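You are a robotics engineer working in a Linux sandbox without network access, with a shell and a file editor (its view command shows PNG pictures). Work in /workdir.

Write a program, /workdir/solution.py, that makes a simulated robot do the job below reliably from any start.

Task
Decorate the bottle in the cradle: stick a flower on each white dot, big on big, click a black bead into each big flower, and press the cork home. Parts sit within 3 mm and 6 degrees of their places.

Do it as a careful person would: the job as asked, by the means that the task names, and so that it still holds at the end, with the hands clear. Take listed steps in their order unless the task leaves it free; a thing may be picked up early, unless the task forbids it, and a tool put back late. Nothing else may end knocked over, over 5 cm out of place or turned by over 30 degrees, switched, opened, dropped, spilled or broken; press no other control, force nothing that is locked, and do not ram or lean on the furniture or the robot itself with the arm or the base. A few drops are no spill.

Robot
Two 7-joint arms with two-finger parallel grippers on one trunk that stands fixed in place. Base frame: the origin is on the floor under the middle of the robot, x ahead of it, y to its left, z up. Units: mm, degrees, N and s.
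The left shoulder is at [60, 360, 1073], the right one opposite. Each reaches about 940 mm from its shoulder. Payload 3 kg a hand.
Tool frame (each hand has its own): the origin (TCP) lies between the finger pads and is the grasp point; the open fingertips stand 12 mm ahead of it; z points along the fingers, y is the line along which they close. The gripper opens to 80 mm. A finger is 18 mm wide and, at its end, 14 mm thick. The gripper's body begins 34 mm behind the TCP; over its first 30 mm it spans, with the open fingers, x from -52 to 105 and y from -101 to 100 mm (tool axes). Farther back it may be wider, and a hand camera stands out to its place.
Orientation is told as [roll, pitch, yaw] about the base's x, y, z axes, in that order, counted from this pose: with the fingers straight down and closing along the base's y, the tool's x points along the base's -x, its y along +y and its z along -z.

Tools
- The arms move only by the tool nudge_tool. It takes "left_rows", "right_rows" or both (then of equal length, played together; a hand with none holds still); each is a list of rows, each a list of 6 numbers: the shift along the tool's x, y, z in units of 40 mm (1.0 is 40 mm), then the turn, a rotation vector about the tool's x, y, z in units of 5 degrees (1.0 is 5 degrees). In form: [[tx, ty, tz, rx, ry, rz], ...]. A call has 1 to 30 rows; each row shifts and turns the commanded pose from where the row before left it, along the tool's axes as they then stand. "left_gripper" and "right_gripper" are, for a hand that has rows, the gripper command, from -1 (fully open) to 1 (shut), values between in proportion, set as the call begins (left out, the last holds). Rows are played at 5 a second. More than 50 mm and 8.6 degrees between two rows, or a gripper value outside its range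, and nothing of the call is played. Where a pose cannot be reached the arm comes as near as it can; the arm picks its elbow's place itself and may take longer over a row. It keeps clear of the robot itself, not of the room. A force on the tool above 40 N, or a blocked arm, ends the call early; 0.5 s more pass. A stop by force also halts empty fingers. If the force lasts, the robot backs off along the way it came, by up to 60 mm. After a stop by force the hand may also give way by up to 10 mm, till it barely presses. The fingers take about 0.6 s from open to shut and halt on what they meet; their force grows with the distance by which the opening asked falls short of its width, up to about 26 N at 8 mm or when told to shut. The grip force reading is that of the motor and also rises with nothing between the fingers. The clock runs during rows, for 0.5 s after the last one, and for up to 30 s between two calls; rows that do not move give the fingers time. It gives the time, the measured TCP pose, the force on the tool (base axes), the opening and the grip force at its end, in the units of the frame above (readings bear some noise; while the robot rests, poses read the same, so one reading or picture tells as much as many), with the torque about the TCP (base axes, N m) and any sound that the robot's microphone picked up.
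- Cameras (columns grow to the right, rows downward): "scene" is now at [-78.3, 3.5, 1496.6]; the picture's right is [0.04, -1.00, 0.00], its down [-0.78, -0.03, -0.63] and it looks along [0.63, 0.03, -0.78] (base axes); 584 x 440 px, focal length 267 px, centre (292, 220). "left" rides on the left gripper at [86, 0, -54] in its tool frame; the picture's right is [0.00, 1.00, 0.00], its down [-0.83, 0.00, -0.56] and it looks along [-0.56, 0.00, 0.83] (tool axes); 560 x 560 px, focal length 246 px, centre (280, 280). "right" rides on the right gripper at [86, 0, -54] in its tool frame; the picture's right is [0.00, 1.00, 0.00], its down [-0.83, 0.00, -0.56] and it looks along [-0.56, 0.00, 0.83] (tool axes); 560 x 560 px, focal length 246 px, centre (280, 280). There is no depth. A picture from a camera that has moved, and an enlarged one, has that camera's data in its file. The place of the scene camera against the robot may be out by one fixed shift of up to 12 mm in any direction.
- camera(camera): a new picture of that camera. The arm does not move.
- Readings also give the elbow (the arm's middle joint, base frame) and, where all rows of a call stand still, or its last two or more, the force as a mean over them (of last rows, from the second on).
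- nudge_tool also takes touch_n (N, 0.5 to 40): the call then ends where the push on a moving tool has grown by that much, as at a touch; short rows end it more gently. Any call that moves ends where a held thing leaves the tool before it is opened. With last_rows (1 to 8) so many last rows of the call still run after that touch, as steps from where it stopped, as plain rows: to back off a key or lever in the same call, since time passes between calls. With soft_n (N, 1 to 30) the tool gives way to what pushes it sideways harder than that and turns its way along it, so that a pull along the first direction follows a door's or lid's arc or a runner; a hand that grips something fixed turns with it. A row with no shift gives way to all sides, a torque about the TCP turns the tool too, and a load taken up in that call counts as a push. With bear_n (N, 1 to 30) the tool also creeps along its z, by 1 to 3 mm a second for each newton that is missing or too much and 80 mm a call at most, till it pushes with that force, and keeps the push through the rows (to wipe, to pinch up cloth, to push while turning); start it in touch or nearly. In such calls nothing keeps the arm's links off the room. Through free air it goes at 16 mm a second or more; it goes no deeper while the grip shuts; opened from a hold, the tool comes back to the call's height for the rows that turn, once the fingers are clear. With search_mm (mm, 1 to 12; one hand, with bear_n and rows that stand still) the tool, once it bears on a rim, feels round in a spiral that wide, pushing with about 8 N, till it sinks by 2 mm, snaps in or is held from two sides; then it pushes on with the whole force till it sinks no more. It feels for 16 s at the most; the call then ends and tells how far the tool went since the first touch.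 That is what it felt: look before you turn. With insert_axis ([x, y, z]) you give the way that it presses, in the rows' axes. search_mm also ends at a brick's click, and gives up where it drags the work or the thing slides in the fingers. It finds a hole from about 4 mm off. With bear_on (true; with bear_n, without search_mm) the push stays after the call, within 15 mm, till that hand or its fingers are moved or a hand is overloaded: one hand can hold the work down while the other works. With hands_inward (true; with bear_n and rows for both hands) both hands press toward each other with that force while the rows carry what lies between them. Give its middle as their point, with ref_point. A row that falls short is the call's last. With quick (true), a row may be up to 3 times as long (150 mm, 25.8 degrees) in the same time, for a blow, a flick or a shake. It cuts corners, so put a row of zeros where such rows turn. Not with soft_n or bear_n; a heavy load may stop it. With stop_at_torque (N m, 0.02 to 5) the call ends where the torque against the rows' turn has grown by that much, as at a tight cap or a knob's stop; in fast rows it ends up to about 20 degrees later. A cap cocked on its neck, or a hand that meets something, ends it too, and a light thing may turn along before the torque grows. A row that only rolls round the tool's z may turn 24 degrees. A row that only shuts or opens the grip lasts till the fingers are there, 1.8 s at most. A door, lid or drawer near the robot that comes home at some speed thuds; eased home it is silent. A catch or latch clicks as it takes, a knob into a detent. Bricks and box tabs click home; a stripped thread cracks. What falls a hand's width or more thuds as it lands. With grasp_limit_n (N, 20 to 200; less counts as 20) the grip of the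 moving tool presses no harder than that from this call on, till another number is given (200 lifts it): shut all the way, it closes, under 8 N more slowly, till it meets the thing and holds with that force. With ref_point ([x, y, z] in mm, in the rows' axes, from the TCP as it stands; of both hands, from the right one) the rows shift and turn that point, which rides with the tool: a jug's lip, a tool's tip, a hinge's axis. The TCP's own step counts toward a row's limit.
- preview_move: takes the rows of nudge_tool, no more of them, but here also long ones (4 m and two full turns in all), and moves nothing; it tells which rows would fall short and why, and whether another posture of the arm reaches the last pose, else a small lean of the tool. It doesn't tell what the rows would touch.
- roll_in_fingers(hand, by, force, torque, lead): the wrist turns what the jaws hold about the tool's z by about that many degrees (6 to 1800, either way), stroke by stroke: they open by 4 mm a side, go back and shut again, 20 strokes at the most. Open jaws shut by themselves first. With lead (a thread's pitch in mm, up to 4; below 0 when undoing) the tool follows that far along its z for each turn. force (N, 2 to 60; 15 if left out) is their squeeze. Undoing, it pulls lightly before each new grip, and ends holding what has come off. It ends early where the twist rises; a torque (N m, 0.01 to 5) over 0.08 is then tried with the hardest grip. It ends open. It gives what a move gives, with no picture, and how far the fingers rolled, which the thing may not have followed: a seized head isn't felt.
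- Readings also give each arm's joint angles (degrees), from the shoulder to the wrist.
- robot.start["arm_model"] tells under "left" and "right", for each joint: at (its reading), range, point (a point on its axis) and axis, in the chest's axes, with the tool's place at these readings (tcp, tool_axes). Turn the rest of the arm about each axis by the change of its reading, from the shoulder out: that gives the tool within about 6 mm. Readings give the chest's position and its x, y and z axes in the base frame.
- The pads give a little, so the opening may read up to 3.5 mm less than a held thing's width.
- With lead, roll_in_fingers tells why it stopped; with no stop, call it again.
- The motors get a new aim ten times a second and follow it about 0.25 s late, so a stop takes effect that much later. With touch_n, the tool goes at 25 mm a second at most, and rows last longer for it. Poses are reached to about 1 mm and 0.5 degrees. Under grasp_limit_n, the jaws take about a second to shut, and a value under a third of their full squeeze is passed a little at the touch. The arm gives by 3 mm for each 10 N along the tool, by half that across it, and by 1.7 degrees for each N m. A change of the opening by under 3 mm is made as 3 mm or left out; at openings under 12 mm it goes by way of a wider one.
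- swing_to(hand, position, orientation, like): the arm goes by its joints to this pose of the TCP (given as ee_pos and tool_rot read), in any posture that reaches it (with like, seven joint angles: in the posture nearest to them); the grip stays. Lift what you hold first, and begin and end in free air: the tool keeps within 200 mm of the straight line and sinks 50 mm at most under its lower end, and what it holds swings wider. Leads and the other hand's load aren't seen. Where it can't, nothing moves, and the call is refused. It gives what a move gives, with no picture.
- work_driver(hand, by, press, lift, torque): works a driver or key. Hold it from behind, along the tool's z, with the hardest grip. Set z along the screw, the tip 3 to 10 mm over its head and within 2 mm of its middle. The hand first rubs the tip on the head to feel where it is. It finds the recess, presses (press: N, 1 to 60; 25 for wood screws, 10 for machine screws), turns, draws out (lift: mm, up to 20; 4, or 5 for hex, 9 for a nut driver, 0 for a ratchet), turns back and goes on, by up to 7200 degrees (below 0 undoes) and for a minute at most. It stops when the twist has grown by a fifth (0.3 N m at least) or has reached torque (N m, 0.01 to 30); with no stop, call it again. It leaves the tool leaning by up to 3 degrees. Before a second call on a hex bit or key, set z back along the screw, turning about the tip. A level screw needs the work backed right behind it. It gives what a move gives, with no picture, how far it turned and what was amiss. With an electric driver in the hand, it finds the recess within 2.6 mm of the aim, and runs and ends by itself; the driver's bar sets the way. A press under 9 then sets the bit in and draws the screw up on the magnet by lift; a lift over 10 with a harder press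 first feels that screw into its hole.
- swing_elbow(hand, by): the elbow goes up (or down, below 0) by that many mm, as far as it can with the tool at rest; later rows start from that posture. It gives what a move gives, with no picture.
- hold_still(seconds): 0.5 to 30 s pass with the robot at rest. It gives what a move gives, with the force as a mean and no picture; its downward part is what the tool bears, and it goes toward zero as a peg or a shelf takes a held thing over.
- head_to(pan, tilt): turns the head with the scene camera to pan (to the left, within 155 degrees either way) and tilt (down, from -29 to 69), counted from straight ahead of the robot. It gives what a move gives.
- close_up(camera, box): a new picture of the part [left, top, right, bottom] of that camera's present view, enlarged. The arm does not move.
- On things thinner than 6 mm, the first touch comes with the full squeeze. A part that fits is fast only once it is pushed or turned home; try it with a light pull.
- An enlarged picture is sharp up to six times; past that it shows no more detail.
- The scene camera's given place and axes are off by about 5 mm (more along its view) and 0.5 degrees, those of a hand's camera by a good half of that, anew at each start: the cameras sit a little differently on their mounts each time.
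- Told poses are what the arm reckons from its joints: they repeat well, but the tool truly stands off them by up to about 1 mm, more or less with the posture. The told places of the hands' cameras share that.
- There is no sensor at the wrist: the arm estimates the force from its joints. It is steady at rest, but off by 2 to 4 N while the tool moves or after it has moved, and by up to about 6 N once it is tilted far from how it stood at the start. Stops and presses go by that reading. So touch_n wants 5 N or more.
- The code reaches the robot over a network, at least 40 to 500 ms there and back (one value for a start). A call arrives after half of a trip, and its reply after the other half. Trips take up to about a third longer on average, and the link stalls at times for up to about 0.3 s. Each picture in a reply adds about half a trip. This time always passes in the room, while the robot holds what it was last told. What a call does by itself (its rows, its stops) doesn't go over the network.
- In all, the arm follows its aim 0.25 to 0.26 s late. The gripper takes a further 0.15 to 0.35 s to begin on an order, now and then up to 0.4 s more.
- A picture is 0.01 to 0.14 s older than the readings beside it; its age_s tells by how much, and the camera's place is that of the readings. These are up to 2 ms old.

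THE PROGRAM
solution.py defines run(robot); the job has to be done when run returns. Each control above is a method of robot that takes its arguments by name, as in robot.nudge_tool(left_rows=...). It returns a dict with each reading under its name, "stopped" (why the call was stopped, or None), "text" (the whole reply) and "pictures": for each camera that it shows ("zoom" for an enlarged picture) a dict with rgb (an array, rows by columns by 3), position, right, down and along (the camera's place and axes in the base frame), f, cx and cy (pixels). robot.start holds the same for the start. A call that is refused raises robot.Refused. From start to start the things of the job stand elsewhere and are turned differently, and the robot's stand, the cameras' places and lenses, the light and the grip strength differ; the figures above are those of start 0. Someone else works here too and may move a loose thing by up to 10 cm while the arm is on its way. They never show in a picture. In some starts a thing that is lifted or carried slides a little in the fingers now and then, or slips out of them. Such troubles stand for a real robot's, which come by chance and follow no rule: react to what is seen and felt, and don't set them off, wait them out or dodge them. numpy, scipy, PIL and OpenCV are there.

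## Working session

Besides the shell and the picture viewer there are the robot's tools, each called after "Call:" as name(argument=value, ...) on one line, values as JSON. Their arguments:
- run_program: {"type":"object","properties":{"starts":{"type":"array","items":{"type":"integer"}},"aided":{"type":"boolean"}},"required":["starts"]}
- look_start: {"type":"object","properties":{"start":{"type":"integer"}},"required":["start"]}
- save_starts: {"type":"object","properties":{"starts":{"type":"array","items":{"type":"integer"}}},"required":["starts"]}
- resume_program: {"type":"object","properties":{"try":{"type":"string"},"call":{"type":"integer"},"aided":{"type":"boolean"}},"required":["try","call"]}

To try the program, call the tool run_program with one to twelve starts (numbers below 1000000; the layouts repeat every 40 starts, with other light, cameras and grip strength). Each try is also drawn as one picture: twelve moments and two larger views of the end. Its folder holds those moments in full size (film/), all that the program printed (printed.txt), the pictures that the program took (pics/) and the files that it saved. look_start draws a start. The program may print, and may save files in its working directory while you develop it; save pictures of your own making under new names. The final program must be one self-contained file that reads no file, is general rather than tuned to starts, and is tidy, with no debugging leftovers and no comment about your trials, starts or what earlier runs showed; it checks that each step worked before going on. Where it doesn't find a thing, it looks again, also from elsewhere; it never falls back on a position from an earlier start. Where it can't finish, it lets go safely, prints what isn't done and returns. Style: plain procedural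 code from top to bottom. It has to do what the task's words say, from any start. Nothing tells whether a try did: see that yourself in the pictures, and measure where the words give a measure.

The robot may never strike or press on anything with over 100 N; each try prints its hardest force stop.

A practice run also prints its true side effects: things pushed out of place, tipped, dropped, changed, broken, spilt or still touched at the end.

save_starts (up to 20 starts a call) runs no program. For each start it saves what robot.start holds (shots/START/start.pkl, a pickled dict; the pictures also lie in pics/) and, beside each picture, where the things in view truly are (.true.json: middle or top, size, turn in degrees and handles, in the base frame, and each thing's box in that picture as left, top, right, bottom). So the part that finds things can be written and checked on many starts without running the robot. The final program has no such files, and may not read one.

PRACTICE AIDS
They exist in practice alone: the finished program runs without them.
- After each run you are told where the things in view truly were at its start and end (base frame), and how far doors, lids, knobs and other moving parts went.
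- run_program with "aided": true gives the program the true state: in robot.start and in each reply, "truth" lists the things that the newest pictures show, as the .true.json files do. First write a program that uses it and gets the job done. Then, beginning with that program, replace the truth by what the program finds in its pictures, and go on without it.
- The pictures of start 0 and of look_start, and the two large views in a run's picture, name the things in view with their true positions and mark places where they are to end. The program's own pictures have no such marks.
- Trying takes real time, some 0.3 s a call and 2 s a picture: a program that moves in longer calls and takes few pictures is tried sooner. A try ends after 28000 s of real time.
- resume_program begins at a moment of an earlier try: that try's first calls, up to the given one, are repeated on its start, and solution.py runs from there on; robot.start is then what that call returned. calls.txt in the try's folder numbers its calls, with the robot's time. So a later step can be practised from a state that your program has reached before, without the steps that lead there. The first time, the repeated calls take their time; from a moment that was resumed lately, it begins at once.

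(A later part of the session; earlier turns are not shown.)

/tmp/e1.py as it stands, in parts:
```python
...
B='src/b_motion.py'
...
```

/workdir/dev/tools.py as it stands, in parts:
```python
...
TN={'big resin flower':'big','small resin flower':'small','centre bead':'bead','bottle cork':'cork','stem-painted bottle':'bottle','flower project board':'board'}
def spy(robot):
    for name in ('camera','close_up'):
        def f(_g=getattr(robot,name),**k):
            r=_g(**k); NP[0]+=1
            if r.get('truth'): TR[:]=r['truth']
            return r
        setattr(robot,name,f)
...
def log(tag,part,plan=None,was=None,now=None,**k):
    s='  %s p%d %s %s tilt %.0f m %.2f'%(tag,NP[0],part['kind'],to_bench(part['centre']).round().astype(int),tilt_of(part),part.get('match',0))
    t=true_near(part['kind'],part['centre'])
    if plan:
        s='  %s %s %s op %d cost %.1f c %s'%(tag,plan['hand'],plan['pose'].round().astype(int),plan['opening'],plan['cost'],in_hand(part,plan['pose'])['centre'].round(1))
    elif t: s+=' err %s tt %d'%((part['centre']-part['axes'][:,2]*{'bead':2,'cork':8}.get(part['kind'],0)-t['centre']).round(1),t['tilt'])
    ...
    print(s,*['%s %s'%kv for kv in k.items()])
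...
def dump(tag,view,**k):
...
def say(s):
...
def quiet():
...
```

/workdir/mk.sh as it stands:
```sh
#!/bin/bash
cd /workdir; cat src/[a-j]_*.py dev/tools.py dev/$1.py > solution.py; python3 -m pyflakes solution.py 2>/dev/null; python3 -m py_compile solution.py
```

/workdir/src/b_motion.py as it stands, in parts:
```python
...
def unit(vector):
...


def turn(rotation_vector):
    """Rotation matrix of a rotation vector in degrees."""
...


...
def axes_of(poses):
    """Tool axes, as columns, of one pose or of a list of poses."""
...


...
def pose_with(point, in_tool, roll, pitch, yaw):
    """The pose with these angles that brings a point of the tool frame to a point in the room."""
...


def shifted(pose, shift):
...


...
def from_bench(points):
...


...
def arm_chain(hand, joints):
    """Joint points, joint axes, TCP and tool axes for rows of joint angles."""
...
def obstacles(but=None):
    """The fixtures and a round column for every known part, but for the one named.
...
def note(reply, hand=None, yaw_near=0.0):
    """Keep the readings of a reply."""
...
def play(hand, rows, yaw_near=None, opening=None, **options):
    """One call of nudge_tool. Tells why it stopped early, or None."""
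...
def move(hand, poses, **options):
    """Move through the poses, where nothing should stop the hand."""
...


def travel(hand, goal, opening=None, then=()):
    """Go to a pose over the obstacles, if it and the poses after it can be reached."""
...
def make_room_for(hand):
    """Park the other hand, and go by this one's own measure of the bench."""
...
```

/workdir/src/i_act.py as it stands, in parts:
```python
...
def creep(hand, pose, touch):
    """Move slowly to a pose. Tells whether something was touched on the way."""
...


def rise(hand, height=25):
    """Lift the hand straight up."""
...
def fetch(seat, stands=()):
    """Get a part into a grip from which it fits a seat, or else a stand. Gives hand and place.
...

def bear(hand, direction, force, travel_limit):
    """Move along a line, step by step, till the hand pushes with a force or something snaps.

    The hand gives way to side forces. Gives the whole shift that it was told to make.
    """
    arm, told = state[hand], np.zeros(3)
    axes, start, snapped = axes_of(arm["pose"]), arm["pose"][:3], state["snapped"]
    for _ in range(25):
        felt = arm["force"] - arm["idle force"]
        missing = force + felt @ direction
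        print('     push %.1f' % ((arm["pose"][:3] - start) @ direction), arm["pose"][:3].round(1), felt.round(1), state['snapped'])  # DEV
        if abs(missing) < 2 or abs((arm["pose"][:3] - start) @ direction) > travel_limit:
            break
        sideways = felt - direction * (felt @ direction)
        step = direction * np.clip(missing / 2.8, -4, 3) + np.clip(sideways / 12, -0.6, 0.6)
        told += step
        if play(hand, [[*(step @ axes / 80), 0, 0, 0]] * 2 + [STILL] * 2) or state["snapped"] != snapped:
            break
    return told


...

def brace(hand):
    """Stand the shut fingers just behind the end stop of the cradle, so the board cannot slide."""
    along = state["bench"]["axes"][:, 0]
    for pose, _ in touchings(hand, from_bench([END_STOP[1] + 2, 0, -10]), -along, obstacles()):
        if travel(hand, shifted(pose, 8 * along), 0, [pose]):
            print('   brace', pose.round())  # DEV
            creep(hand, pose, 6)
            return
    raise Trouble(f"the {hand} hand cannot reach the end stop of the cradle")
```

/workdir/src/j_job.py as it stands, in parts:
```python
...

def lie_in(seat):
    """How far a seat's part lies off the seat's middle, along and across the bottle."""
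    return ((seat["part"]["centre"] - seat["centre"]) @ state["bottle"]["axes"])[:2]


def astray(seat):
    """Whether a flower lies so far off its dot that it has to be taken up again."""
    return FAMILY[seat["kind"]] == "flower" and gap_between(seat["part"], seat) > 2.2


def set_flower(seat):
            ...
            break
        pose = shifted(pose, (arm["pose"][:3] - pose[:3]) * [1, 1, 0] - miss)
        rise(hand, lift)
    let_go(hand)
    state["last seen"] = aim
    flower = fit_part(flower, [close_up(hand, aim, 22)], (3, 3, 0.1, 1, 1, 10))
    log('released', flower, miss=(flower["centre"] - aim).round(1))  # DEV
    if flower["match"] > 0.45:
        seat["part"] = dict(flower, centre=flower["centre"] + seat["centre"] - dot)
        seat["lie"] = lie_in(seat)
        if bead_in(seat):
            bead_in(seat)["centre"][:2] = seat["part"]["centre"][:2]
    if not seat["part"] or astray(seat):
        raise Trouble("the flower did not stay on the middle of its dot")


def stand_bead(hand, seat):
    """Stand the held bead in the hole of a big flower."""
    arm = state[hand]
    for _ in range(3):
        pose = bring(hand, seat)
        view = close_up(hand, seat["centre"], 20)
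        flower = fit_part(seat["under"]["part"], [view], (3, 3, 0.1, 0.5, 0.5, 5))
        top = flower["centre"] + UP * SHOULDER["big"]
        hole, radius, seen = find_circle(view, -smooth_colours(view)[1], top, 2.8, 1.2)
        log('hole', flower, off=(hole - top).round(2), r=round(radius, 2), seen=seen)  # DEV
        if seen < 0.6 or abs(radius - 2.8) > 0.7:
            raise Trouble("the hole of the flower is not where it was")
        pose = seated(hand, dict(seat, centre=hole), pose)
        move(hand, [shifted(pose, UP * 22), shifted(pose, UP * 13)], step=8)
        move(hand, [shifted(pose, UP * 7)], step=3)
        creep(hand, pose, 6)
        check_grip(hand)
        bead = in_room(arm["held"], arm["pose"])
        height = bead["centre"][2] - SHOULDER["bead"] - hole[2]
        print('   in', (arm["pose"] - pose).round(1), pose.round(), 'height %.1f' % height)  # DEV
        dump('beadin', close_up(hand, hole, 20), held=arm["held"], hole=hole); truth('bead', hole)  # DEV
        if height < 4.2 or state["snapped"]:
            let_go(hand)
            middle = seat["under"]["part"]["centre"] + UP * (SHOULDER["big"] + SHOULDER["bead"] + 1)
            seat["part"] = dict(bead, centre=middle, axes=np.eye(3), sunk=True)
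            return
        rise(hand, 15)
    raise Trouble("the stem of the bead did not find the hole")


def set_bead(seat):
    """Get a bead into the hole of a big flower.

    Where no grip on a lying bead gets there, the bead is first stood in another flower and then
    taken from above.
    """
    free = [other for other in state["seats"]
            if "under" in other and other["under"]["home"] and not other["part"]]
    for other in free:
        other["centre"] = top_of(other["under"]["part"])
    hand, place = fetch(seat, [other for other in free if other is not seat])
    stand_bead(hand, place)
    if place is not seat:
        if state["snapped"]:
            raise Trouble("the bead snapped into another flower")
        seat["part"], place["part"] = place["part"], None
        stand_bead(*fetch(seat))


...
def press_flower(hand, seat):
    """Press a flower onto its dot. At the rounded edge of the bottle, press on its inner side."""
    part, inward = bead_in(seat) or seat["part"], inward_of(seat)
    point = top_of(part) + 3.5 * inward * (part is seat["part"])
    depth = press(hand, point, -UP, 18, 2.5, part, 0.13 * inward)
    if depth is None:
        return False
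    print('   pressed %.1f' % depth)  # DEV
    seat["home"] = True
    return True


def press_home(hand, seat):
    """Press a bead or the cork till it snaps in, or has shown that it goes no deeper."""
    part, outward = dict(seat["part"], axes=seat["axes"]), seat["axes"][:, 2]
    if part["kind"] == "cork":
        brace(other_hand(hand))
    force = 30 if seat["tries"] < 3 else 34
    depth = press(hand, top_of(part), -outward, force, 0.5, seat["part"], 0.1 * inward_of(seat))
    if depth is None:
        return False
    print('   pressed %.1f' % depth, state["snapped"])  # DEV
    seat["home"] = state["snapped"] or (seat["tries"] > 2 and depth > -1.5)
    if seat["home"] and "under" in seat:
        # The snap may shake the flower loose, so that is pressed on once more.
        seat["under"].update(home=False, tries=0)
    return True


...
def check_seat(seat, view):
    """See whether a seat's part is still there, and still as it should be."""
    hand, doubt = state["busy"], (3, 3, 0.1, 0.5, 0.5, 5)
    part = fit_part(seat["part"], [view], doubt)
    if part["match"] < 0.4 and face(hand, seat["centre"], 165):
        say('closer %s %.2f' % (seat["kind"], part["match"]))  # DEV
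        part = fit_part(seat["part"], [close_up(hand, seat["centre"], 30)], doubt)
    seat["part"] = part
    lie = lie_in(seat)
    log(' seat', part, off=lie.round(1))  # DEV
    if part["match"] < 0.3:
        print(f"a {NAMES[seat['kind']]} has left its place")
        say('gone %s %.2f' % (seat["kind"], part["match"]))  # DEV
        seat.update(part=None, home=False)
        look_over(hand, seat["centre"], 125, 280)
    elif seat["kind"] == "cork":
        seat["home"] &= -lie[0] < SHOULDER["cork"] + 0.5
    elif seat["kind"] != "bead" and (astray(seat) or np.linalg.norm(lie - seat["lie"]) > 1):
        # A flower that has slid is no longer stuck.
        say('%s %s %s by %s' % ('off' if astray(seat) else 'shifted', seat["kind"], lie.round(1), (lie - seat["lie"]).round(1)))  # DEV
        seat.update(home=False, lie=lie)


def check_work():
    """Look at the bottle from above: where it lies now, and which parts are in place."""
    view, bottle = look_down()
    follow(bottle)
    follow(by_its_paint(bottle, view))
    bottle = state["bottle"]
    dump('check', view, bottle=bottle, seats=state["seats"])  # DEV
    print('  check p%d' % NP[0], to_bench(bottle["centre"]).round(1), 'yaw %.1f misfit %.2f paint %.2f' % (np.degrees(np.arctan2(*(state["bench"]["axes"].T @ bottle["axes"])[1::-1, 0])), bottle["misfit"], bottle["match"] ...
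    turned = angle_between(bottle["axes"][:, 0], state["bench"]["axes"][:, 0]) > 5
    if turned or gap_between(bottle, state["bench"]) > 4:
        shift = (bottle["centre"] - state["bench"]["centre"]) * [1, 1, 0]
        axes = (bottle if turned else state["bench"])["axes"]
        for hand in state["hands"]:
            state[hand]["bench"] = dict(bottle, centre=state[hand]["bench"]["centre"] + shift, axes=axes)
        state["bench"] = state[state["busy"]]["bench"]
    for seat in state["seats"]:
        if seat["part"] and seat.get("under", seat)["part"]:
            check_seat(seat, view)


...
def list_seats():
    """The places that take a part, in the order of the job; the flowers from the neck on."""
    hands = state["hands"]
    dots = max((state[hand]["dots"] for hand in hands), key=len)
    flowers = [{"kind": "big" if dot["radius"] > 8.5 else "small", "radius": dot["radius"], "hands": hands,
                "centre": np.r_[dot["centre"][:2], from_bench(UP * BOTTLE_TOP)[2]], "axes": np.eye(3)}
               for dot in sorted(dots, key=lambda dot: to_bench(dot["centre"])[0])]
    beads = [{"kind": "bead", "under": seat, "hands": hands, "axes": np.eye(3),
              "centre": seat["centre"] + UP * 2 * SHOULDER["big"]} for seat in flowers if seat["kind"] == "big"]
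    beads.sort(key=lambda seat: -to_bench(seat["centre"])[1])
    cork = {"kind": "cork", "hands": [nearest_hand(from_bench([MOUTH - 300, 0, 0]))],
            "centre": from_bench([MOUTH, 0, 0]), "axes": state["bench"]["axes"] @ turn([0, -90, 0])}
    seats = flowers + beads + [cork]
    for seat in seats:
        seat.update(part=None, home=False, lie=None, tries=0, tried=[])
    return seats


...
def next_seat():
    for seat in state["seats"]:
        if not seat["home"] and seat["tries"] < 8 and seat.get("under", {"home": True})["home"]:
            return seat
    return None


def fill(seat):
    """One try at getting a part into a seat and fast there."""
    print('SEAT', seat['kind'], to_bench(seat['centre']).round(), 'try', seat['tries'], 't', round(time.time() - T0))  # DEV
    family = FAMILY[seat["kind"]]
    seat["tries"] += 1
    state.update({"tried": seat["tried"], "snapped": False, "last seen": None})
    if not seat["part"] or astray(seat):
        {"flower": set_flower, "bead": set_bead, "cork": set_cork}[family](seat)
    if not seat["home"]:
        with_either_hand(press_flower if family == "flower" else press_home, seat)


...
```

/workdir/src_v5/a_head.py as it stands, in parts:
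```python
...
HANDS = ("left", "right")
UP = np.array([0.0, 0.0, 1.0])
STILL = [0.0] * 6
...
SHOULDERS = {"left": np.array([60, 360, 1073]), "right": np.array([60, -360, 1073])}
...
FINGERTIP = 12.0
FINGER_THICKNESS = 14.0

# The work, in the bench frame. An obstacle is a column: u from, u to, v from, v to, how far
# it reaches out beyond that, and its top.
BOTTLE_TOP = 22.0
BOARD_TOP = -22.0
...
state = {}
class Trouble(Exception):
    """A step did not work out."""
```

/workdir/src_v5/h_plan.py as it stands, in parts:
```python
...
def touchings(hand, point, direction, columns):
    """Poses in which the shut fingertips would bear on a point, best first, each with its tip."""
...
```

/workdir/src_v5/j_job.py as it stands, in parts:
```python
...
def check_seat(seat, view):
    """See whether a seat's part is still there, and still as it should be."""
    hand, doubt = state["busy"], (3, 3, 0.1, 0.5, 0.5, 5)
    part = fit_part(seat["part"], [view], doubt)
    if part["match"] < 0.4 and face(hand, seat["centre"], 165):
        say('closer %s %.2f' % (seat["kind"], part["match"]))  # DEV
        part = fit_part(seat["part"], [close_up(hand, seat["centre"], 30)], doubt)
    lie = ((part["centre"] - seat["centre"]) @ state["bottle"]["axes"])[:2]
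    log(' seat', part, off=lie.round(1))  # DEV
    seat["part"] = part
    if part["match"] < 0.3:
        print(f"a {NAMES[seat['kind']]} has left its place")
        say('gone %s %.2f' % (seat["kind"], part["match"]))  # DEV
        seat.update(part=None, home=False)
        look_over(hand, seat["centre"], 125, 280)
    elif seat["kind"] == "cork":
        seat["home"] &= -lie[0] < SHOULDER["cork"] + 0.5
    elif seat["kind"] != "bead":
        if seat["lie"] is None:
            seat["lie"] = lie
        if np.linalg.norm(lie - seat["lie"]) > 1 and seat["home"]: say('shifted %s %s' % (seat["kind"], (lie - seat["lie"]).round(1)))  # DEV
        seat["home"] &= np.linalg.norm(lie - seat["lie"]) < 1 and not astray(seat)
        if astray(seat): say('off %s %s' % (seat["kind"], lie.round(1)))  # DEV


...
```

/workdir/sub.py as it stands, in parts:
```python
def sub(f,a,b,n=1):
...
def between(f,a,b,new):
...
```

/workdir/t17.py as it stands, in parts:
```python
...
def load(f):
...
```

```bash
cd /workdir; cat > dev/ex25.py <<'E'
def run(robot):
    spy(robot); quiet()
    state.update({"robot": robot, "loose": [], "passed over": [], "seats": [], "snapped": False})
    for hand in HANDS:
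        state[hand] = {"pose": np.zeros(6), "mount": np.zeros(9), "held": None}
    note(robot.start)
    TR[:]=robot.start['truth']
    b=[t for t in TR if t['name']=='stem-painted bottle'][0]
    state['bench']=state['bottle']={'kind':'bottle','centre':np.array(b['centre']),'axes':turn(UP*(b['yaw']-90))}
    things=[np.array(t['centre']) for t in TR if TN.get(t['name']) in ('big','small','bead','cork')]
    out=[]
    for hand in HANDS:
        make_room_for(hand)
        spots=[from_bench([u,v,BOARD_TOP]) for u,v in ((30,-110),(140,60),(-120,60),(140,-60),(-70,-80),(-160,-60))]
        spots=[s for s in spots if min(np.linalg.norm((s-t)[:2]) for t in things)>45][:3]
        for s in spots:
          for pitch,yaw in ((0,0),(20,180 if hand=='right' else -180)):
            pose=pose_with(s,[9*np.sign(pitch),0,12],0,pitch,yaw)
            if not travel(hand,shifted(pose,UP*14),0,[pose]): continue
            move(hand,[shifted(pose,UP*5)],step=3)
            creep(hand,shifted(pose,-UP*9),6)
            ax=axes_of(state[hand]['pose']); c=np.zeros(3); seq=[]
            for st in ([0,0,0],[0,0,-2],[-1,0,-2],[-1,0,-2],[-1,0,-2],[1,0,0],[1,0,0],[-1,0,0],[-1,0,0],[-1,0,0],[1,1,0],[0,1,0],[0,-1,0],[0,-1,0],[0,-1,0],[0,-1,0],[0,2,0],[1,0,2],[1,0,2],[1,0,2],[0,0,2],[0,0,2],[0,0,2]):
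                st=np.array(st,float); c=c+st
                r=robot.nudge_tool(**{hand+'_rows':[[*(st@ax/80),0,0,0]]*2+[STILL]*2}); note(r,hand,yaw)
                J=state[hand]['joints']; P,A,tcp,_=arm_chain(hand,J[None])
                seq.append(dict(c=c,pose=state[hand]['pose'],f=state[hand]['force'],t=np.array(r[hand+'_wrist_torque']),q=J,P=P[0],A=A[0],tcp=tcp[0],stop=r['stopped']))
            out.append((hand,seq)); rise(hand,30)
    pickle.dump(out,open('comp.pkl','wb'))
E
./mk.sh ex25
```

```text
(no output)
```

Call:
run_program(starts=[7,16], aided=true)

```text
start 7: the program crashed; ended at 142 s after 93 calls; force stops 1, the hardest at 40 N; side effects: fb board is still touched; picture: runs/046_start7/film.png
truly, at the start (base frame, mm): big resin flower middle [465.0, -189.0, 773.0], turned 104.0 degrees; big resin flower middle [434.0, -86.0, 764.0], turned 150.0 degrees; big resin flower middle [495.0, -369.0, 764.0], turned 119.0 degrees; small resin flower middle [581.0, -196.0, 775.0], turned -100.0 degrees; small resin flower middle [516.0, -13.0, 773.0], turned -46.0 degrees; small resin flower middle [434.0, -24.0, 764.0], turned 104.0 degrees; centre bead middle [541.0, 253.0, 775.0], turned -139.0 degrees; centre bead middle [541.0, 151.0, 775.0], turned -158.0 degrees; centre bead middle [654.0, 240.0, 775.0], turned -117.0 degrees; bottle cork middle [604.0, 226.0, 785.0], turned -180.0 degrees; money plant middle [811.0, -206.0, 842.0], turned -90.0 degrees; plant jar middle [796.0, -193.0, 804.0], turned -90.0 degrees; stem-painted bottle middle [600.0, 7.0, 791.0], turned 0.0 degrees; red paint pot middle [866.0, -248.0, 781.0], turned 45.0 degrees; flowered bottle middle [845.0, -337.0, 782.0], turned 15.0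 degrees; magenta paint pot middle [867.0, -221.0, 781.0], turned 40.0 degrees
truly, at the end (base frame, mm): big resin flower middle [465.0, -189.0, 773.0], turned 104.0 degrees; big resin flower middle [434.0, -86.0, 764.0], turned 150.0 degrees; big resin flower middle [495.0, -369.0, 764.0], turned 119.0 degrees; small resin flower middle [581.0, -196.0, 775.0], turned -100.0 degrees; small resin flower middle [516.0, -13.0, 773.0], turned -46.0 degrees; small resin flower middle [434.0, -24.0, 764.0], turned 104.0 degrees; centre bead middle [540.0, 253.0, 775.0], turned 171.0 degrees; centre bead middle [541.0, 150.0, 775.0], turned -124.0 degrees; centre bead middle [653.0, 240.0, 775.0], turned -152.0 degrees; bottle cork middle [604.0, 226.0, 785.0], turned -180.0 degrees; test card middle [770.0, 210.0, 760.0], turned -85.0 degrees; stem-painted bottle middle [600.0, 7.0, 791.0], turned 0.0 degrees; flower project board middle [570.0, -20.0, 776.0], turned -90.0 degrees; banding wheel middle [920.0, 10.0, 777.0], turned -90.0 degrees; banding wheel plate middle [920.0, 10.0, 809.0], turned to -0.0 degrees (shut 0.0, open 180.0); fan speed dial middle [988.0, 168.0, 807.0], turned to 0.0 degrees (shut 0.0, open 120.0)
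truly, parts that move: banding wheel plate turns from 0 (shut) to 180 (open) degrees: -0 at the start, -0 to -0 on the way, -0 at the end; fan vanes turns from 0 (shut) to 180 (open) degrees: 0 at the start, 0 to 0 on the way, 0 at the end; fan speed dial turns from 0 (shut) to 120 (open) degrees: 0 at the start, 0 to 0 on the way, 0 at the end
Traceback (most recent call last):
  File "solution.py", line 2075, in run
    creep(hand,shifted(pose,-UP*9),6)
    ~~~~~^^^^^^^^^^^^^^^^^^^^^^^^^^^^
  File "solution.py", line 1391, in creep
    raise Trouble(f"the {hand} arm was stopped: {stopped}")
<run_path>.Trouble: the left arm was stopped: stopped in row 1 (left hand): the force on the tool passed its limit at 40 N (the readings are from after the stop); the commanded pose is now the measured one

start 16: the program ran to its end; ended at 405 s after 250 calls; force stops 1, the hardest at 40 N; side effects: none; picture: runs/046_start16/film.png
truly, at the start (base frame, mm): big resin flower middle [634.0, -209.0, 774.0], turned -173.0 degrees; big resin flower middle [730.0, -384.0, 769.0], turned 70.0 degrees; big resin flower middle [633.0, -86.0, 773.0], turned -62.0 degrees; small resin flower middle [805.0, -441.0, 764.0], turned -180.0 degrees; small resin flower middle [677.0, -182.0, 773.0], turned 55.0 degrees; small resin flower middle [621.0, -270.0, 773.0], turned -138.0 degrees; centre bead middle [678.0, 204.0, 775.0], turned -69.0 degrees; centre bead middle [792.0, 195.0, 775.0], turned -110.0 degrees; centre bead middle [618.0, -175.0, 775.0], turned -99.0 degrees; bottle cork middle [754.0, 176.0, 785.0], turned -180.0 degrees; stem-painted bottle middle [750.0, -43.0, 791.0], turned 0.0 degrees; flower project board middle [720.0, -70.0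, 776.0], turned -90.0 degrees; test card middle [920.0, 160.0, 760.0], turned -85.0 degrees
truly, at the end (base frame, mm): big resin flower middle [634.0, -209.0, 774.0], turned -173.0 degrees; big resin flower middle [633.0, -86.0, 773.0], turned -62.0 degrees; small resin flower middle [677.0, -182.0, 773.0], turned 55.0 degrees; centre bead middle [678.0, 204.0, 775.0], turned -69.0 degrees; centre bead middle [792.0, 195.0, 775.0], turned -110.0 degrees; centre bead middle [618.0, -175.0, 775.0], turned -99.0 degrees; bottle cork middle [756.0, 176.0, 785.0], turned 0.0 degrees; flower project board middle [720.0, -70.0, 776.0], turned -90.0 degrees; stem-painted bottle middle [750.0, -43.0, 791.0], turned 0.0 degrees; test card middle [920.0, 160.0, 760.0], turned -85.0 degrees; money plant middle [961.0, -256.0, 842.0], turned -90.0 degrees; plant jar middle [946.0, -243.0, 804.0], turned -90.0 degrees; banding wheel plate middle [1070.0, -40.0, 809.0], turned to -0.0 degrees (shut 0.0, open 180.0); banding wheel middle [1070.0, -40.0, 777.0], turned -90.0 degrees
truly, parts that move: banding wheel plate turns from 0 (shut) to 180 (open) degrees: -0 at the start, -0 to -0 on the way, -0 at the end; fan speed dial turns from 0 (shut) to 120 (open) degrees: 0 at the start, 0 to 0 on the way, 0 at the end
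```

```bash
cd /workdir; cat > t26.py <<'E'
import pickle,glob,numpy as np
from scipy.optimize import nnls
np.set_printoptions(precision=2,suppress=True,linewidth=170)
S=[s for f in sorted(glob.glob('runs/046_*/comp.pkl')) for s in pickle.load(open(f,'rb'))]
print(len(S))
h,seq=S[0]
for e in seq: print(e['c'],e['pose'][:3]-seq[0]['pose'][:3],e['f']-seq[0]['f'],e['t']-seq[0]['t'],e['stop'])
A=[];B=[]
for h,seq in S:
    e0=seq[0]; Jv=np.cross(e0['A'],e0['tcp']-e0['P'])/1000; Jw=e0['A']
    for a,b in zip(seq[1:19],seq[2:20]):
        d=(b['pose'][:3]-a['pose'][:3])-(b['c']-a['c']); tau=Jv@(b['f']-a['f'])+Jw@(b['t']-a['t'])
        A.append(1000*Jv.T*tau); B.append(d)
A=np.vstack(A);B=np.concatenate(B)
x,res=nnls(A,B); print('K',1/(x+1e-9),'rms',np.std(A@x-B),np.std(B))
for h,seq in S:
    e0=seq[0]; Jv=np.cross(e0['A'],e0['tcp']-e0['P'])/1000
    C=1000*Jv.T*x@Jv
    D=np.array([(e['pose'][:3]-e['c']) for e in seq[1:20]]); F=np.array([e['f'] for e in seq[1:20]])
    Ce=np.linalg.lstsq(F-F.mean(0),D-D.mean(0),rcond=None)[0].T
    print(h,e0['pose'].round(),'model',C[:,2],np.diag(C),'data',Ce[:,2],np.diag(Ce))
E
python3 t26.py
```

```text
8
[0. 0. 0.] [0. 0. 0.] [0. 0. 0.] [0. 0. 0.] None
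[ 0.  0. -2.] [0.1 0.  0. ] [-3.   1.1  3.4] [ 0.09 -0.01  0.02] None
[-1.  0. -4.] [0.1 0.  0. ] [-0.3  0.5  5.7] [ 0.1  -0.01  0.  ] None
[-2.  0. -6.] [0. 0. 0.] [ 3.  -0.1  7.4] [ 0.08  0.03 -0.05] None
[-3.  0. -8.] [0. 0. 0.] [ 5.4 -0.5  9.9] [ 0.1   0.05 -0.07] None
[-2.  0. -8.] [0. 0. 0.] [ 0.4  1.  10.9] [ 0.1   0.1  -0.05] None
[-1.  0. -8.] [ 0.   0.  -0.1] [-3.9  2.3 12.3] [ 0.09  0.18 -0.07] None
[-2.  0. -8.] [0. 0. 0.] [ 1.7  0.5 11. ] [ 0.11  0.12 -0.05] None
[-3.  0. -8.] [-0.1  0.   0. ] [ 5.  -0.3 10.1] [ 0.12  0.06 -0.07] None
[-4.  0. -8.] [-0.6  0.1  0. ] [ 7.5 -0.5  9.5] [ 0.08 -0.01 -0.02] None
[-3.  1. -8.] [-0.6  0.1  0. ] [5.3 0.  9.7] [ 0.1   0.   -0.03] None
[-3.  2. -8.] [-0.6  0.1  0. ] [ 6.4 -2.1  9.6] [ 0.07 -0.01 -0.02] None
[-3.  1. -8.] [-0.6  0.1  0. ] [ 6.4 -2.1  9.5] [ 0.09  0.   -0.01] None
[-3.  0. -8.] [-0.6  0.1  0. ] [ 5.3 -0.1  9.7] [ 0.09  0.03 -0.02] None
[-3. -1. -8.] [-0.6  0.   0. ] [ 4.   2.1 10.2] [ 0.12  0.05 -0.05] None
[-3. -2. -8.] [-0.6  0.   0. ] [ 3.1  4.2 11. ] [ 0.12  0.06 -0.03] None
[-3.  0. -8.] [-0.6  0.   0. ] [ 3.8  2.2 10.3] [ 0.12  0.05 -0.02] None
[-2.  0. -6.] [-0.6  0.   0. ] [3.  0.2 8.3] [ 0.09  0.04 -0.01] None
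[-1.  0. -4.] [-0.5  0.   0. ] [1.2 0.5 5.8] [0.08 0.05 0.04] None
[ 0.  0. -2.] [-0.5  0.   0. ] [-2.9  1.5  3.9] [0.1  0.02 0.04] None
[0. 0. 0.] [-0.6  0.1  0. ] [-0.2  0.3  0.4] [0.05 0.   0.02] None
[0. 0. 2.] [-0.4  0.1  2. ] [0.1 0.9 0.5] [-0.05 -0.03 -0.08] None
[0. 0. 4.] [-0.2  0.1  3.3] [-0.5 -0.5  0. ] [ 0.03 -0.08 -0.04] None
K [ 1353.62  1129.87  3093.5  63424.87   256.76   298.39     0.06] rms 0.38858103795717686 0.9024695580212155
left [810.  77. 782.  -0.   0.   0.] model [ 0.25 -0.09  0.6 ] [0.27 0.58 0.6 ] data [ 0.17 -0.05  0.72] [0.22 0.51 0.72]
left [ 798.   77.  785.    0.   20. -180.] model [ 0.24 -0.12  0.6 ] [0.18 0.6  0.6 ] data [ 0.15 -0.08  0.62] [0.32 0.61 0.62]
left [670.  27. 782.   0.   0.  -0.] model [ 0.21 -0.12  0.46] [0.29 0.45 0.46] data [ 0.17 -0.09  0.63] [0.41 0.55 0.63]
left [ 657.   26.  784.    0.   20. -180.] model [ 0.17 -0.14  0.43] [0.19 0.52 0.43] data [ 0.13 -0.08  0.58] [0.5  0.49 0.58]
right [ 810. -184.  781.    0.    0.    0.] model [0.26 0.06 0.55] [0.24 0.59 0.55] data [0.17 0.05 0.7 ] [0.34 0.6  0.7 ]
right [ 798. -183.  785.   -0.   20.  180.] model [0.24 0.09 0.55] [0.15 0.6  0.55] data [ 0.22 -0.05  0.6 ] [0.24 0.43 0.6 ]
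right [670.  27. 781.   0.   0.  -0.] model [0.21 0.13 0.49] [0.32 0.46 0.49] data [0.15 0.04 0.65] [0.43 0.41 0.65]
right [658.  28. 784.   0.  20. 180.] model [0.17 0.15 0.46] [0.22 0.52 0.46] data [0.12 0.14 0.54] [0.39 0.47 0.54]
```

```bash
cd /workdir; cat > t27.py <<'E'
import re,sys,glob,numpy as np
D=np.array([(-14.3,-21.6),(31.8,-7.5),(-0.3,23.3),(66.6,-25.7),(46.6,27.3),(79.1,8.4)])
R={}; ALL={}
for d in sys.argv[1:]:
  for f in sorted(glob.glob('runs/%s_start*/log.txt'%d)):
    prev={}; ph=None
    for blk in open(f).read().split('SEAT ')[1:]:
        head=blk.split('\n')[0]
        m=re.search(r'check p.* (left|right) ',blk)
        if not m: continue
        h=m.group(1); uv=[float(x) for x in re.search(r'\[(.*)\]',head).group(1).split()][:2]
        own=np.linalg.norm(D-uv,axis=1).argmin()
        cur={}
        for k,u,v,mt,off in re.findall(r'seat p\d+ (big|small) \[ *(-?\d+) +(-?\d+) +-?\d+\] tilt \d+ m ([\d.]+).*off \[([^\]]*)\]',blk):
            cur[int(np.linalg.norm(D-[int(u),int(v)],axis=1).argmin())]=np.array([float(x) for x in off.split()])
            ALL.setdefault(k,[]).append(float(mt))
        for k in cur:
            if k in prev and k!=own and 'cork' not in head: R.setdefault(('big' if k<3 else 'small',h==ph),[]).append(np.linalg.norm(cur[k]-prev[k]))
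        prev=cur; ph=h
for k,v in sorted(R.items()): print(k,len(v),np.percentile(v,[50,80,90,97,100]).round(2))
for k,v in ALL.items(): print(k,np.percentile(v,[0,3,10,50]))
E
python3 t27.py 043 044; python3 - <<'E'
import glob,pickle,cv2
D=pickle.load(open(sorted(glob.glob('/workdir/runs/044_start2/d_*check.pkl'))[-1],'rb'))
cv2.imwrite('/tmp/m.png',cv2.resize(cv2.imdecode(D['view']['png'],1)[...,::-1],None,fx=1.5,fy=1.5))
E
```

```text
('big', False) 117 [0.2  0.32 0.41 0.6  0.86]
('big', True) 293 [0.1  0.14 0.22 0.28 0.41]
('small', False) 105 [0.2  0.36 0.44 0.58 0.81]
('small', True) 236 [0.1  0.2  0.22 0.3  0.63]
big [0.62 0.69 0.73 0.82]
small [0.4  0.43 0.47 0.6 ]
```

View /tmp/m.png

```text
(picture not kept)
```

```bash
cd /workdir; rm -rf src_v6; cp -r src src_v6; cat > /tmp/e2.py <<'E'
from sub import *
I='src/i_act.py'; J='src/j_job.py'; A='src/a_head.py'
sub(A,'FINGER_THICKNESS = 14.0\n','''FINGER_THICKNESS = 14.0
# As the arm gives under a downward push, it slips away from its shoulder by this share of it.
SAG = 0.27
''')
between(I,'def bear(','def brace(','''def lead_for(hand, direction):
    """The way to send the hand so that its arm, giving as it does, pushes in a direction."""
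    return direction - SAG * direction[2] * unit((SHOULDERS[hand] - state[hand]["pose"][:3]) * [1, 1, 0])


def bear(hand, direction, force, travel_limit):
    """Move along a line, step by step, till the hand pushes with a force or something snaps.

    The hand gives way to side forces. Tells by how much the arm then falls short of its aim.
    """
    arm = state[hand]
    axes, start, snapped = axes_of(arm["pose"]), arm["pose"][:3], state["snapped"]
    aim = start
    for _ in range(25):
        felt = arm["force"] - arm["idle force"]
        missing = force + felt @ direction
        print('     push %.1f' % ((arm["pose"][:3] - start) @ direction), arm["pose"][:3].round(1), felt.round(1), state['snapped'])  # DEV
        if abs(missing) < 2 or abs((arm["pose"][:3] - start) @ direction) > travel_limit:
            break
        sideways = felt - direction * (felt @ direction)
        step = lead_for(hand, direction) * np.clip(missing / 2.8, -4, 3) + np.clip(sideways / 12, -0.6, 0.6)
        aim = aim + step
        if play(hand, [[*(step @ axes / 80), 0, 0, 0]] * 2 + [STILL] * 2):
            return np.zeros(3)
        if state["snapped"] != snapped:
            break
    return aim - arm["pose"][:3]


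def press(hand, point, direction, force, seconds, but, slope=0):
    """Press on a point with the shut fingertips, which dip toward the side of the slope.

    Gives how far past the point they came, or None if the hand cannot get there.
    """
    arm = state[hand]
    for pose, tip in touchings(hand, point, unit(direction - slope), obstacles(but)):
        if travel(hand, shifted(pose, -14 * direction), 0, [pose]):
            push = unit(direction + slope / 2)
            lead = lead_for(hand, push)
            move(hand, [shifted(pose, -9 * lead), shifted(pose, -4 * lead)], step=3)
            arm["idle force"] = arm["force"]
            print('   press pose', pose.round(1))  # DEV
            give = bear(hand, push, force, 22)
            note(state["robot"].hold_still(seconds=seconds))
            reached = arm["pose"][:3]
            print('   give', give.round(1), 'reached', reached.round(1), (arm["force"] - arm["idle force"]).round(1))  # DEV
            # Easing off just as the arm has given keeps the fingertips from dragging the part.
            eased = shifted(arm["pose"], -give)
            move(hand, [eased, shifted(eased, -9 * lead)], step=3)
            move(hand, [shifted(pose, -14 * direction)], step=8)
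            return (reached + axes_of(pose) @ tip - point) @ direction
    return None


''')
sub(J,'''        seat["part"] = dict(flower, centre=flower["centre"] + seat["centre"] - dot)
        seat["lie"] = lie_in(seat)
''','''        seat.update(part=dict(flower, centre=flower["centre"] + seat["centre"] - dot), lie=None)
''')
between(J,'def lie_in(seat)','def astray','')
sub(J,'''    seat["part"] = part
    lie = lie_in(seat)
''','''    seat["part"] = part
    lie = ((part["centre"] - seat["centre"]) @ state["bottle"]["axes"])[:2]
''')
between(J,'    elif seat["kind"] != "bead" and','def check_work','''    elif seat["kind"] != "bead":
        slid = seat["lie"] is not None and np.linalg.norm(lie - seat["lie"]) > 0.7
        if slid or astray(seat): say('%s %s %s by %s home %d after %s' % ('off' if astray(seat) else 'slid', seat["kind"], lie.round(1), seat["lie"] is not None and (lie - seat["lie"]).round(1), seat["home"], 'own' if state["now"] is seat else state["now"]["kind"]))  # DEV
        seat.update(lie=lie, home=seat["home"] and not slid and not astray(seat))


''')
sub(J,'''    """See whether a seat's part is still there, and still as it should be."""''','''    """See whether a seat's part is still there and as it should be. What has slid is not stuck."""''')
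sub(J,'depth = press(hand, point, -UP, 18, 2.5, part, 0.13 * inward)','depth = press(hand, point, -UP, 20, 3, part, 0.13 * inward)')
sub(J,'''    print('   pressed %.1f' % depth)  # DEV
    seat["home"] = True
''','''    print('   pressed %.1f' % depth)  # DEV
    seat["home"] = abs(depth) < 4
''')
sub(J,'''            seat["part"] = dict(bead, centre=middle, axes=np.eye(3), sunk=True)
''','''            seat.update(part=dict(bead, centre=middle, axes=np.eye(3), sunk=True), home=state["snapped"])
''')
sub(J,'''        if state["snapped"]:
            raise Trouble("the bead snapped into another flower")
        seat["part"], place["part"] = place["part"], None
        stand_bead(*fetch(seat))
''','''        seat["part"], place["part"] = place["part"], None
        stand_bead(*fetch(seat))
''')
sub(J,'    if place is not seat:\n','    if place is not seat and not place["home"]:\n')
sub(J,'''    force = 30 if seat["tries"] < 3 else 34
''','''    seat["presses"] += 1
    force = 30 if seat["presses"] < 2 else 34
''')
sub(J,'(seat["tries"] > 2 and depth > -1.5)','(seat["presses"] > 2 and depth > -1.5)')
sub(J,'tries=0, tried=[])','tries=0, presses=0, tried=[])')
sub(J,'seat["tries"] < 8','seat["tries"] < 12')
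sub(J,'''    """One try at getting a part into a seat and fast there."""''','''    """The next step for a seat: put a part into it, or press the part that is in it."""''')
sub(J,'''        {"flower": set_flower, "bead": set_bead, "cork": set_cork}[family](seat)
    if not seat["home"]:
''','''        seat["presses"] = 0
        {"flower": set_flower, "bead": set_bead, "cork": set_cork}[family](seat)
    else:
''')
sub(J,'    seat["tries"] += 1\n','    seat["tries"] += 1\n    state["now"] = seat  # DEV\n')
E
PYTHONPATH=/workdir python3 /tmp/e2.py; ./mk.sh ex23; grep -v "^    x\|parked\|seat p\|swing\|swung" runs/044_start5/log.txt | grep -A40 "SEAT cork.*try 1" | cut -c1-150 | tail -32;  grep -v "^    x\|parked\|seat p\|swing\|swung" runs/045_start10/log.txt | grep -A10 "SEAT cork.*try 0" | cut -c1-150; grep -h "^   in \[" runs/04[345]_*/log.txt | grep -v height | cut -c1-60
```

```text
   in [-7.2  0.6  0.5] [-2.1  1.9 -2.6]
     push 0.0 [549.3  21.2 794.5] [-1.2 -0.5 -1.5] False
     push 2.1 [550.6  19.5 794.4] [-1.5  0.4 -0.8] False
     push 5.8 [553.4  17.1 795.2] [-2.2 -1.5  1.7] False
     push 6.2 [553.5  16.7 794.8] [-7.2  5.2  2.5] False
     push 9.2 [555.6  14.5 794.5] [-6.6  5.6  3.3] False
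     push 10.8 [556.9  13.5 794.8] [-9.9  8.4  4.4] False
     push 12.9 [558.4  12.  794.5] [-11.7   9.9   3.5] False
   SOUND heard: snap snap
     push 0.0 [560.3  10.2 795.3] [-11.7  10.4   3.1] True
     push 0.1 [560.3  10.1 795.3] [-8.3  7.9  2.1] True
  check p132 [9.4 2.3 0. ] yaw -0.7 misfit 1.04 paint 0.97 left [ 42  35   4  89 -38  60 -74]
   TRUE bottle [-1.1 -0.5  0.9] tilt 90 yaw 45.0
SEAT cork [-102.    1.    0.] try 2 t 1062
   brace [ 736. -165.  786.    0.   30.  -45.]
   press pose [ 543.6   26.8  796.    -0.9   30.  -225.8]
     push 0.0 [544.4  25.6 795.4] [-0.1  0.1  0.1] False
     push 1.1 [544.9  24.6 795.2] [-4.2  4.   0.3] False
     push 3.5 [546.9  23.1 795.3] [-3.5  4.8 -1.4] False
     push 6.3 [548.7  21.  795.1] [-3.8  4.7  0.5] False
     push 9.3 [550.8  18.9 795.5] [-5.4  6.4 -0.3] False
     push 11.0 [552.1  17.8 794.9] [-8.4  8.8 -1.3] False
     push 13.0 [553.2  16.  794. ] [-9.3 10.4 -0.4] False
     push 15.1 [555.1  15.  794.1] [-13.8  13.4  -0.4] False
     push 16.7 [556.2  13.8 794.1] [-16.1  14.9  -0.5] False
     push 18.6 [557.2  12.1 792.9] [-16.9  17.9  -1. ] False
     push 20.4 [558.7  11.  793.2] [-19.7  20.6  -1.5] False
     push 21.6 [559.7  10.4 792.7] [-20.8  22.5  -0.5] False
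     push 22.6 [560.3   9.5 792.7] [-21.1  23.2  -1. ] False
     push 22.8 [560.5   9.5 792.3] [-22.4  23.3   0. ] False
   pressed 23.1 False
  check p133 [12.6  0.2  0. ] yaw -0.7 misfit 1.03 paint 0.97 left [  -8   33   44  112  -54   20 -147]
SEAT cork [-102.   -0.    0.] try 0 t 806
  fit p122 cork [-226    4   -5] tilt 88 m 0.81 err [-0.1  0.1 -0.1] tt 90
  plan left [ 438  275  787    0    0 -225] op 37 cost 2.6 c [0. 0. 2.]
  hover p124 cork [-226    3   -5] tilt 90 m 0.74 err [-0.  -0.1  0.3] tt 90
   at grip [ 0.1  0.5  0.6  0.2 -0.2  0.2]
  held p125 cork [-142   -1    7] tilt 91 m 0.48 err [ 1.  -0.5  0.4] tt 90 c [-0.  -0.1  2.1] d [-0.3 -0.1 -0.5] dang 1.4
   brace [690.  16. 786.  -1.  30. -45.]
  held p126 cork [-143   -1    7] tilt 91 m 0.48 err [ 0.9 -1.3  0.4] tt 90 c [ 0.  -0.1  2.2] d [ 0.  -0.   0.1] dang 0.0
   in [-11.3   0.2   0.5] [-0.4  0.   1.6]
the cork did not find the neck
# ! fill: the cork did not find the neck
   in [-6.8 -0.6  0.2] [ 0.6 -1.  -0.5]
   in [-6.2 -0.2  0. ] [1.  0.8 0.1]
   in [-7.3  0.6 -0.4] [-0.8  0.6  1.4]
   in [-6.1 -0.1  0.7] [-0.1  2.6  1.2]
   in [-7.5  0.1 -0. ] [-0.1  2.1 -0.9]
   in [-7.5 -0.2  0.3] [-0.4  3.1  1.1]
   in [-6.5 -0.2  0.4] [-2.4 -0.2 -0.8]
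   in [-7.  -0.6  1.1] [0.1 1.  1.6]
   in [-7.  -0.2  0.7] [0.4 0.3 0.2]
   in [-7.9 -0.1 -0. ] [-1.4  0.  -1. ]
   in [-13.8   0.4   0.7] [-0.8  0.8  0.1]
   in [-7.2  0.6  0.5] [-2.1  1.9 -2.6]
   in [-6.7  0.8  0.6] [-0.7 -0.8 -2.7]
   in [-11.3   0.2   0.5] [-0.4  0.   1.6]
   in [-6.7  0.   0.2] [-0.9  0.6  0. ]
   in [-6.9 -0.2  0.1] [-1.1 -0.3  3.6]
   in [-6.9 -0.6  0.2] [-0.2  0.9 -1.2]
   in [-7.1  0.2  0. ] [-3.6  1.  -0.9]
   in [-7.9  0.1 -0.3] [-0.3  0.9  0. ]
   in [-7.  -0.2  0.3] [-1.7  0.9 -1.9]
```

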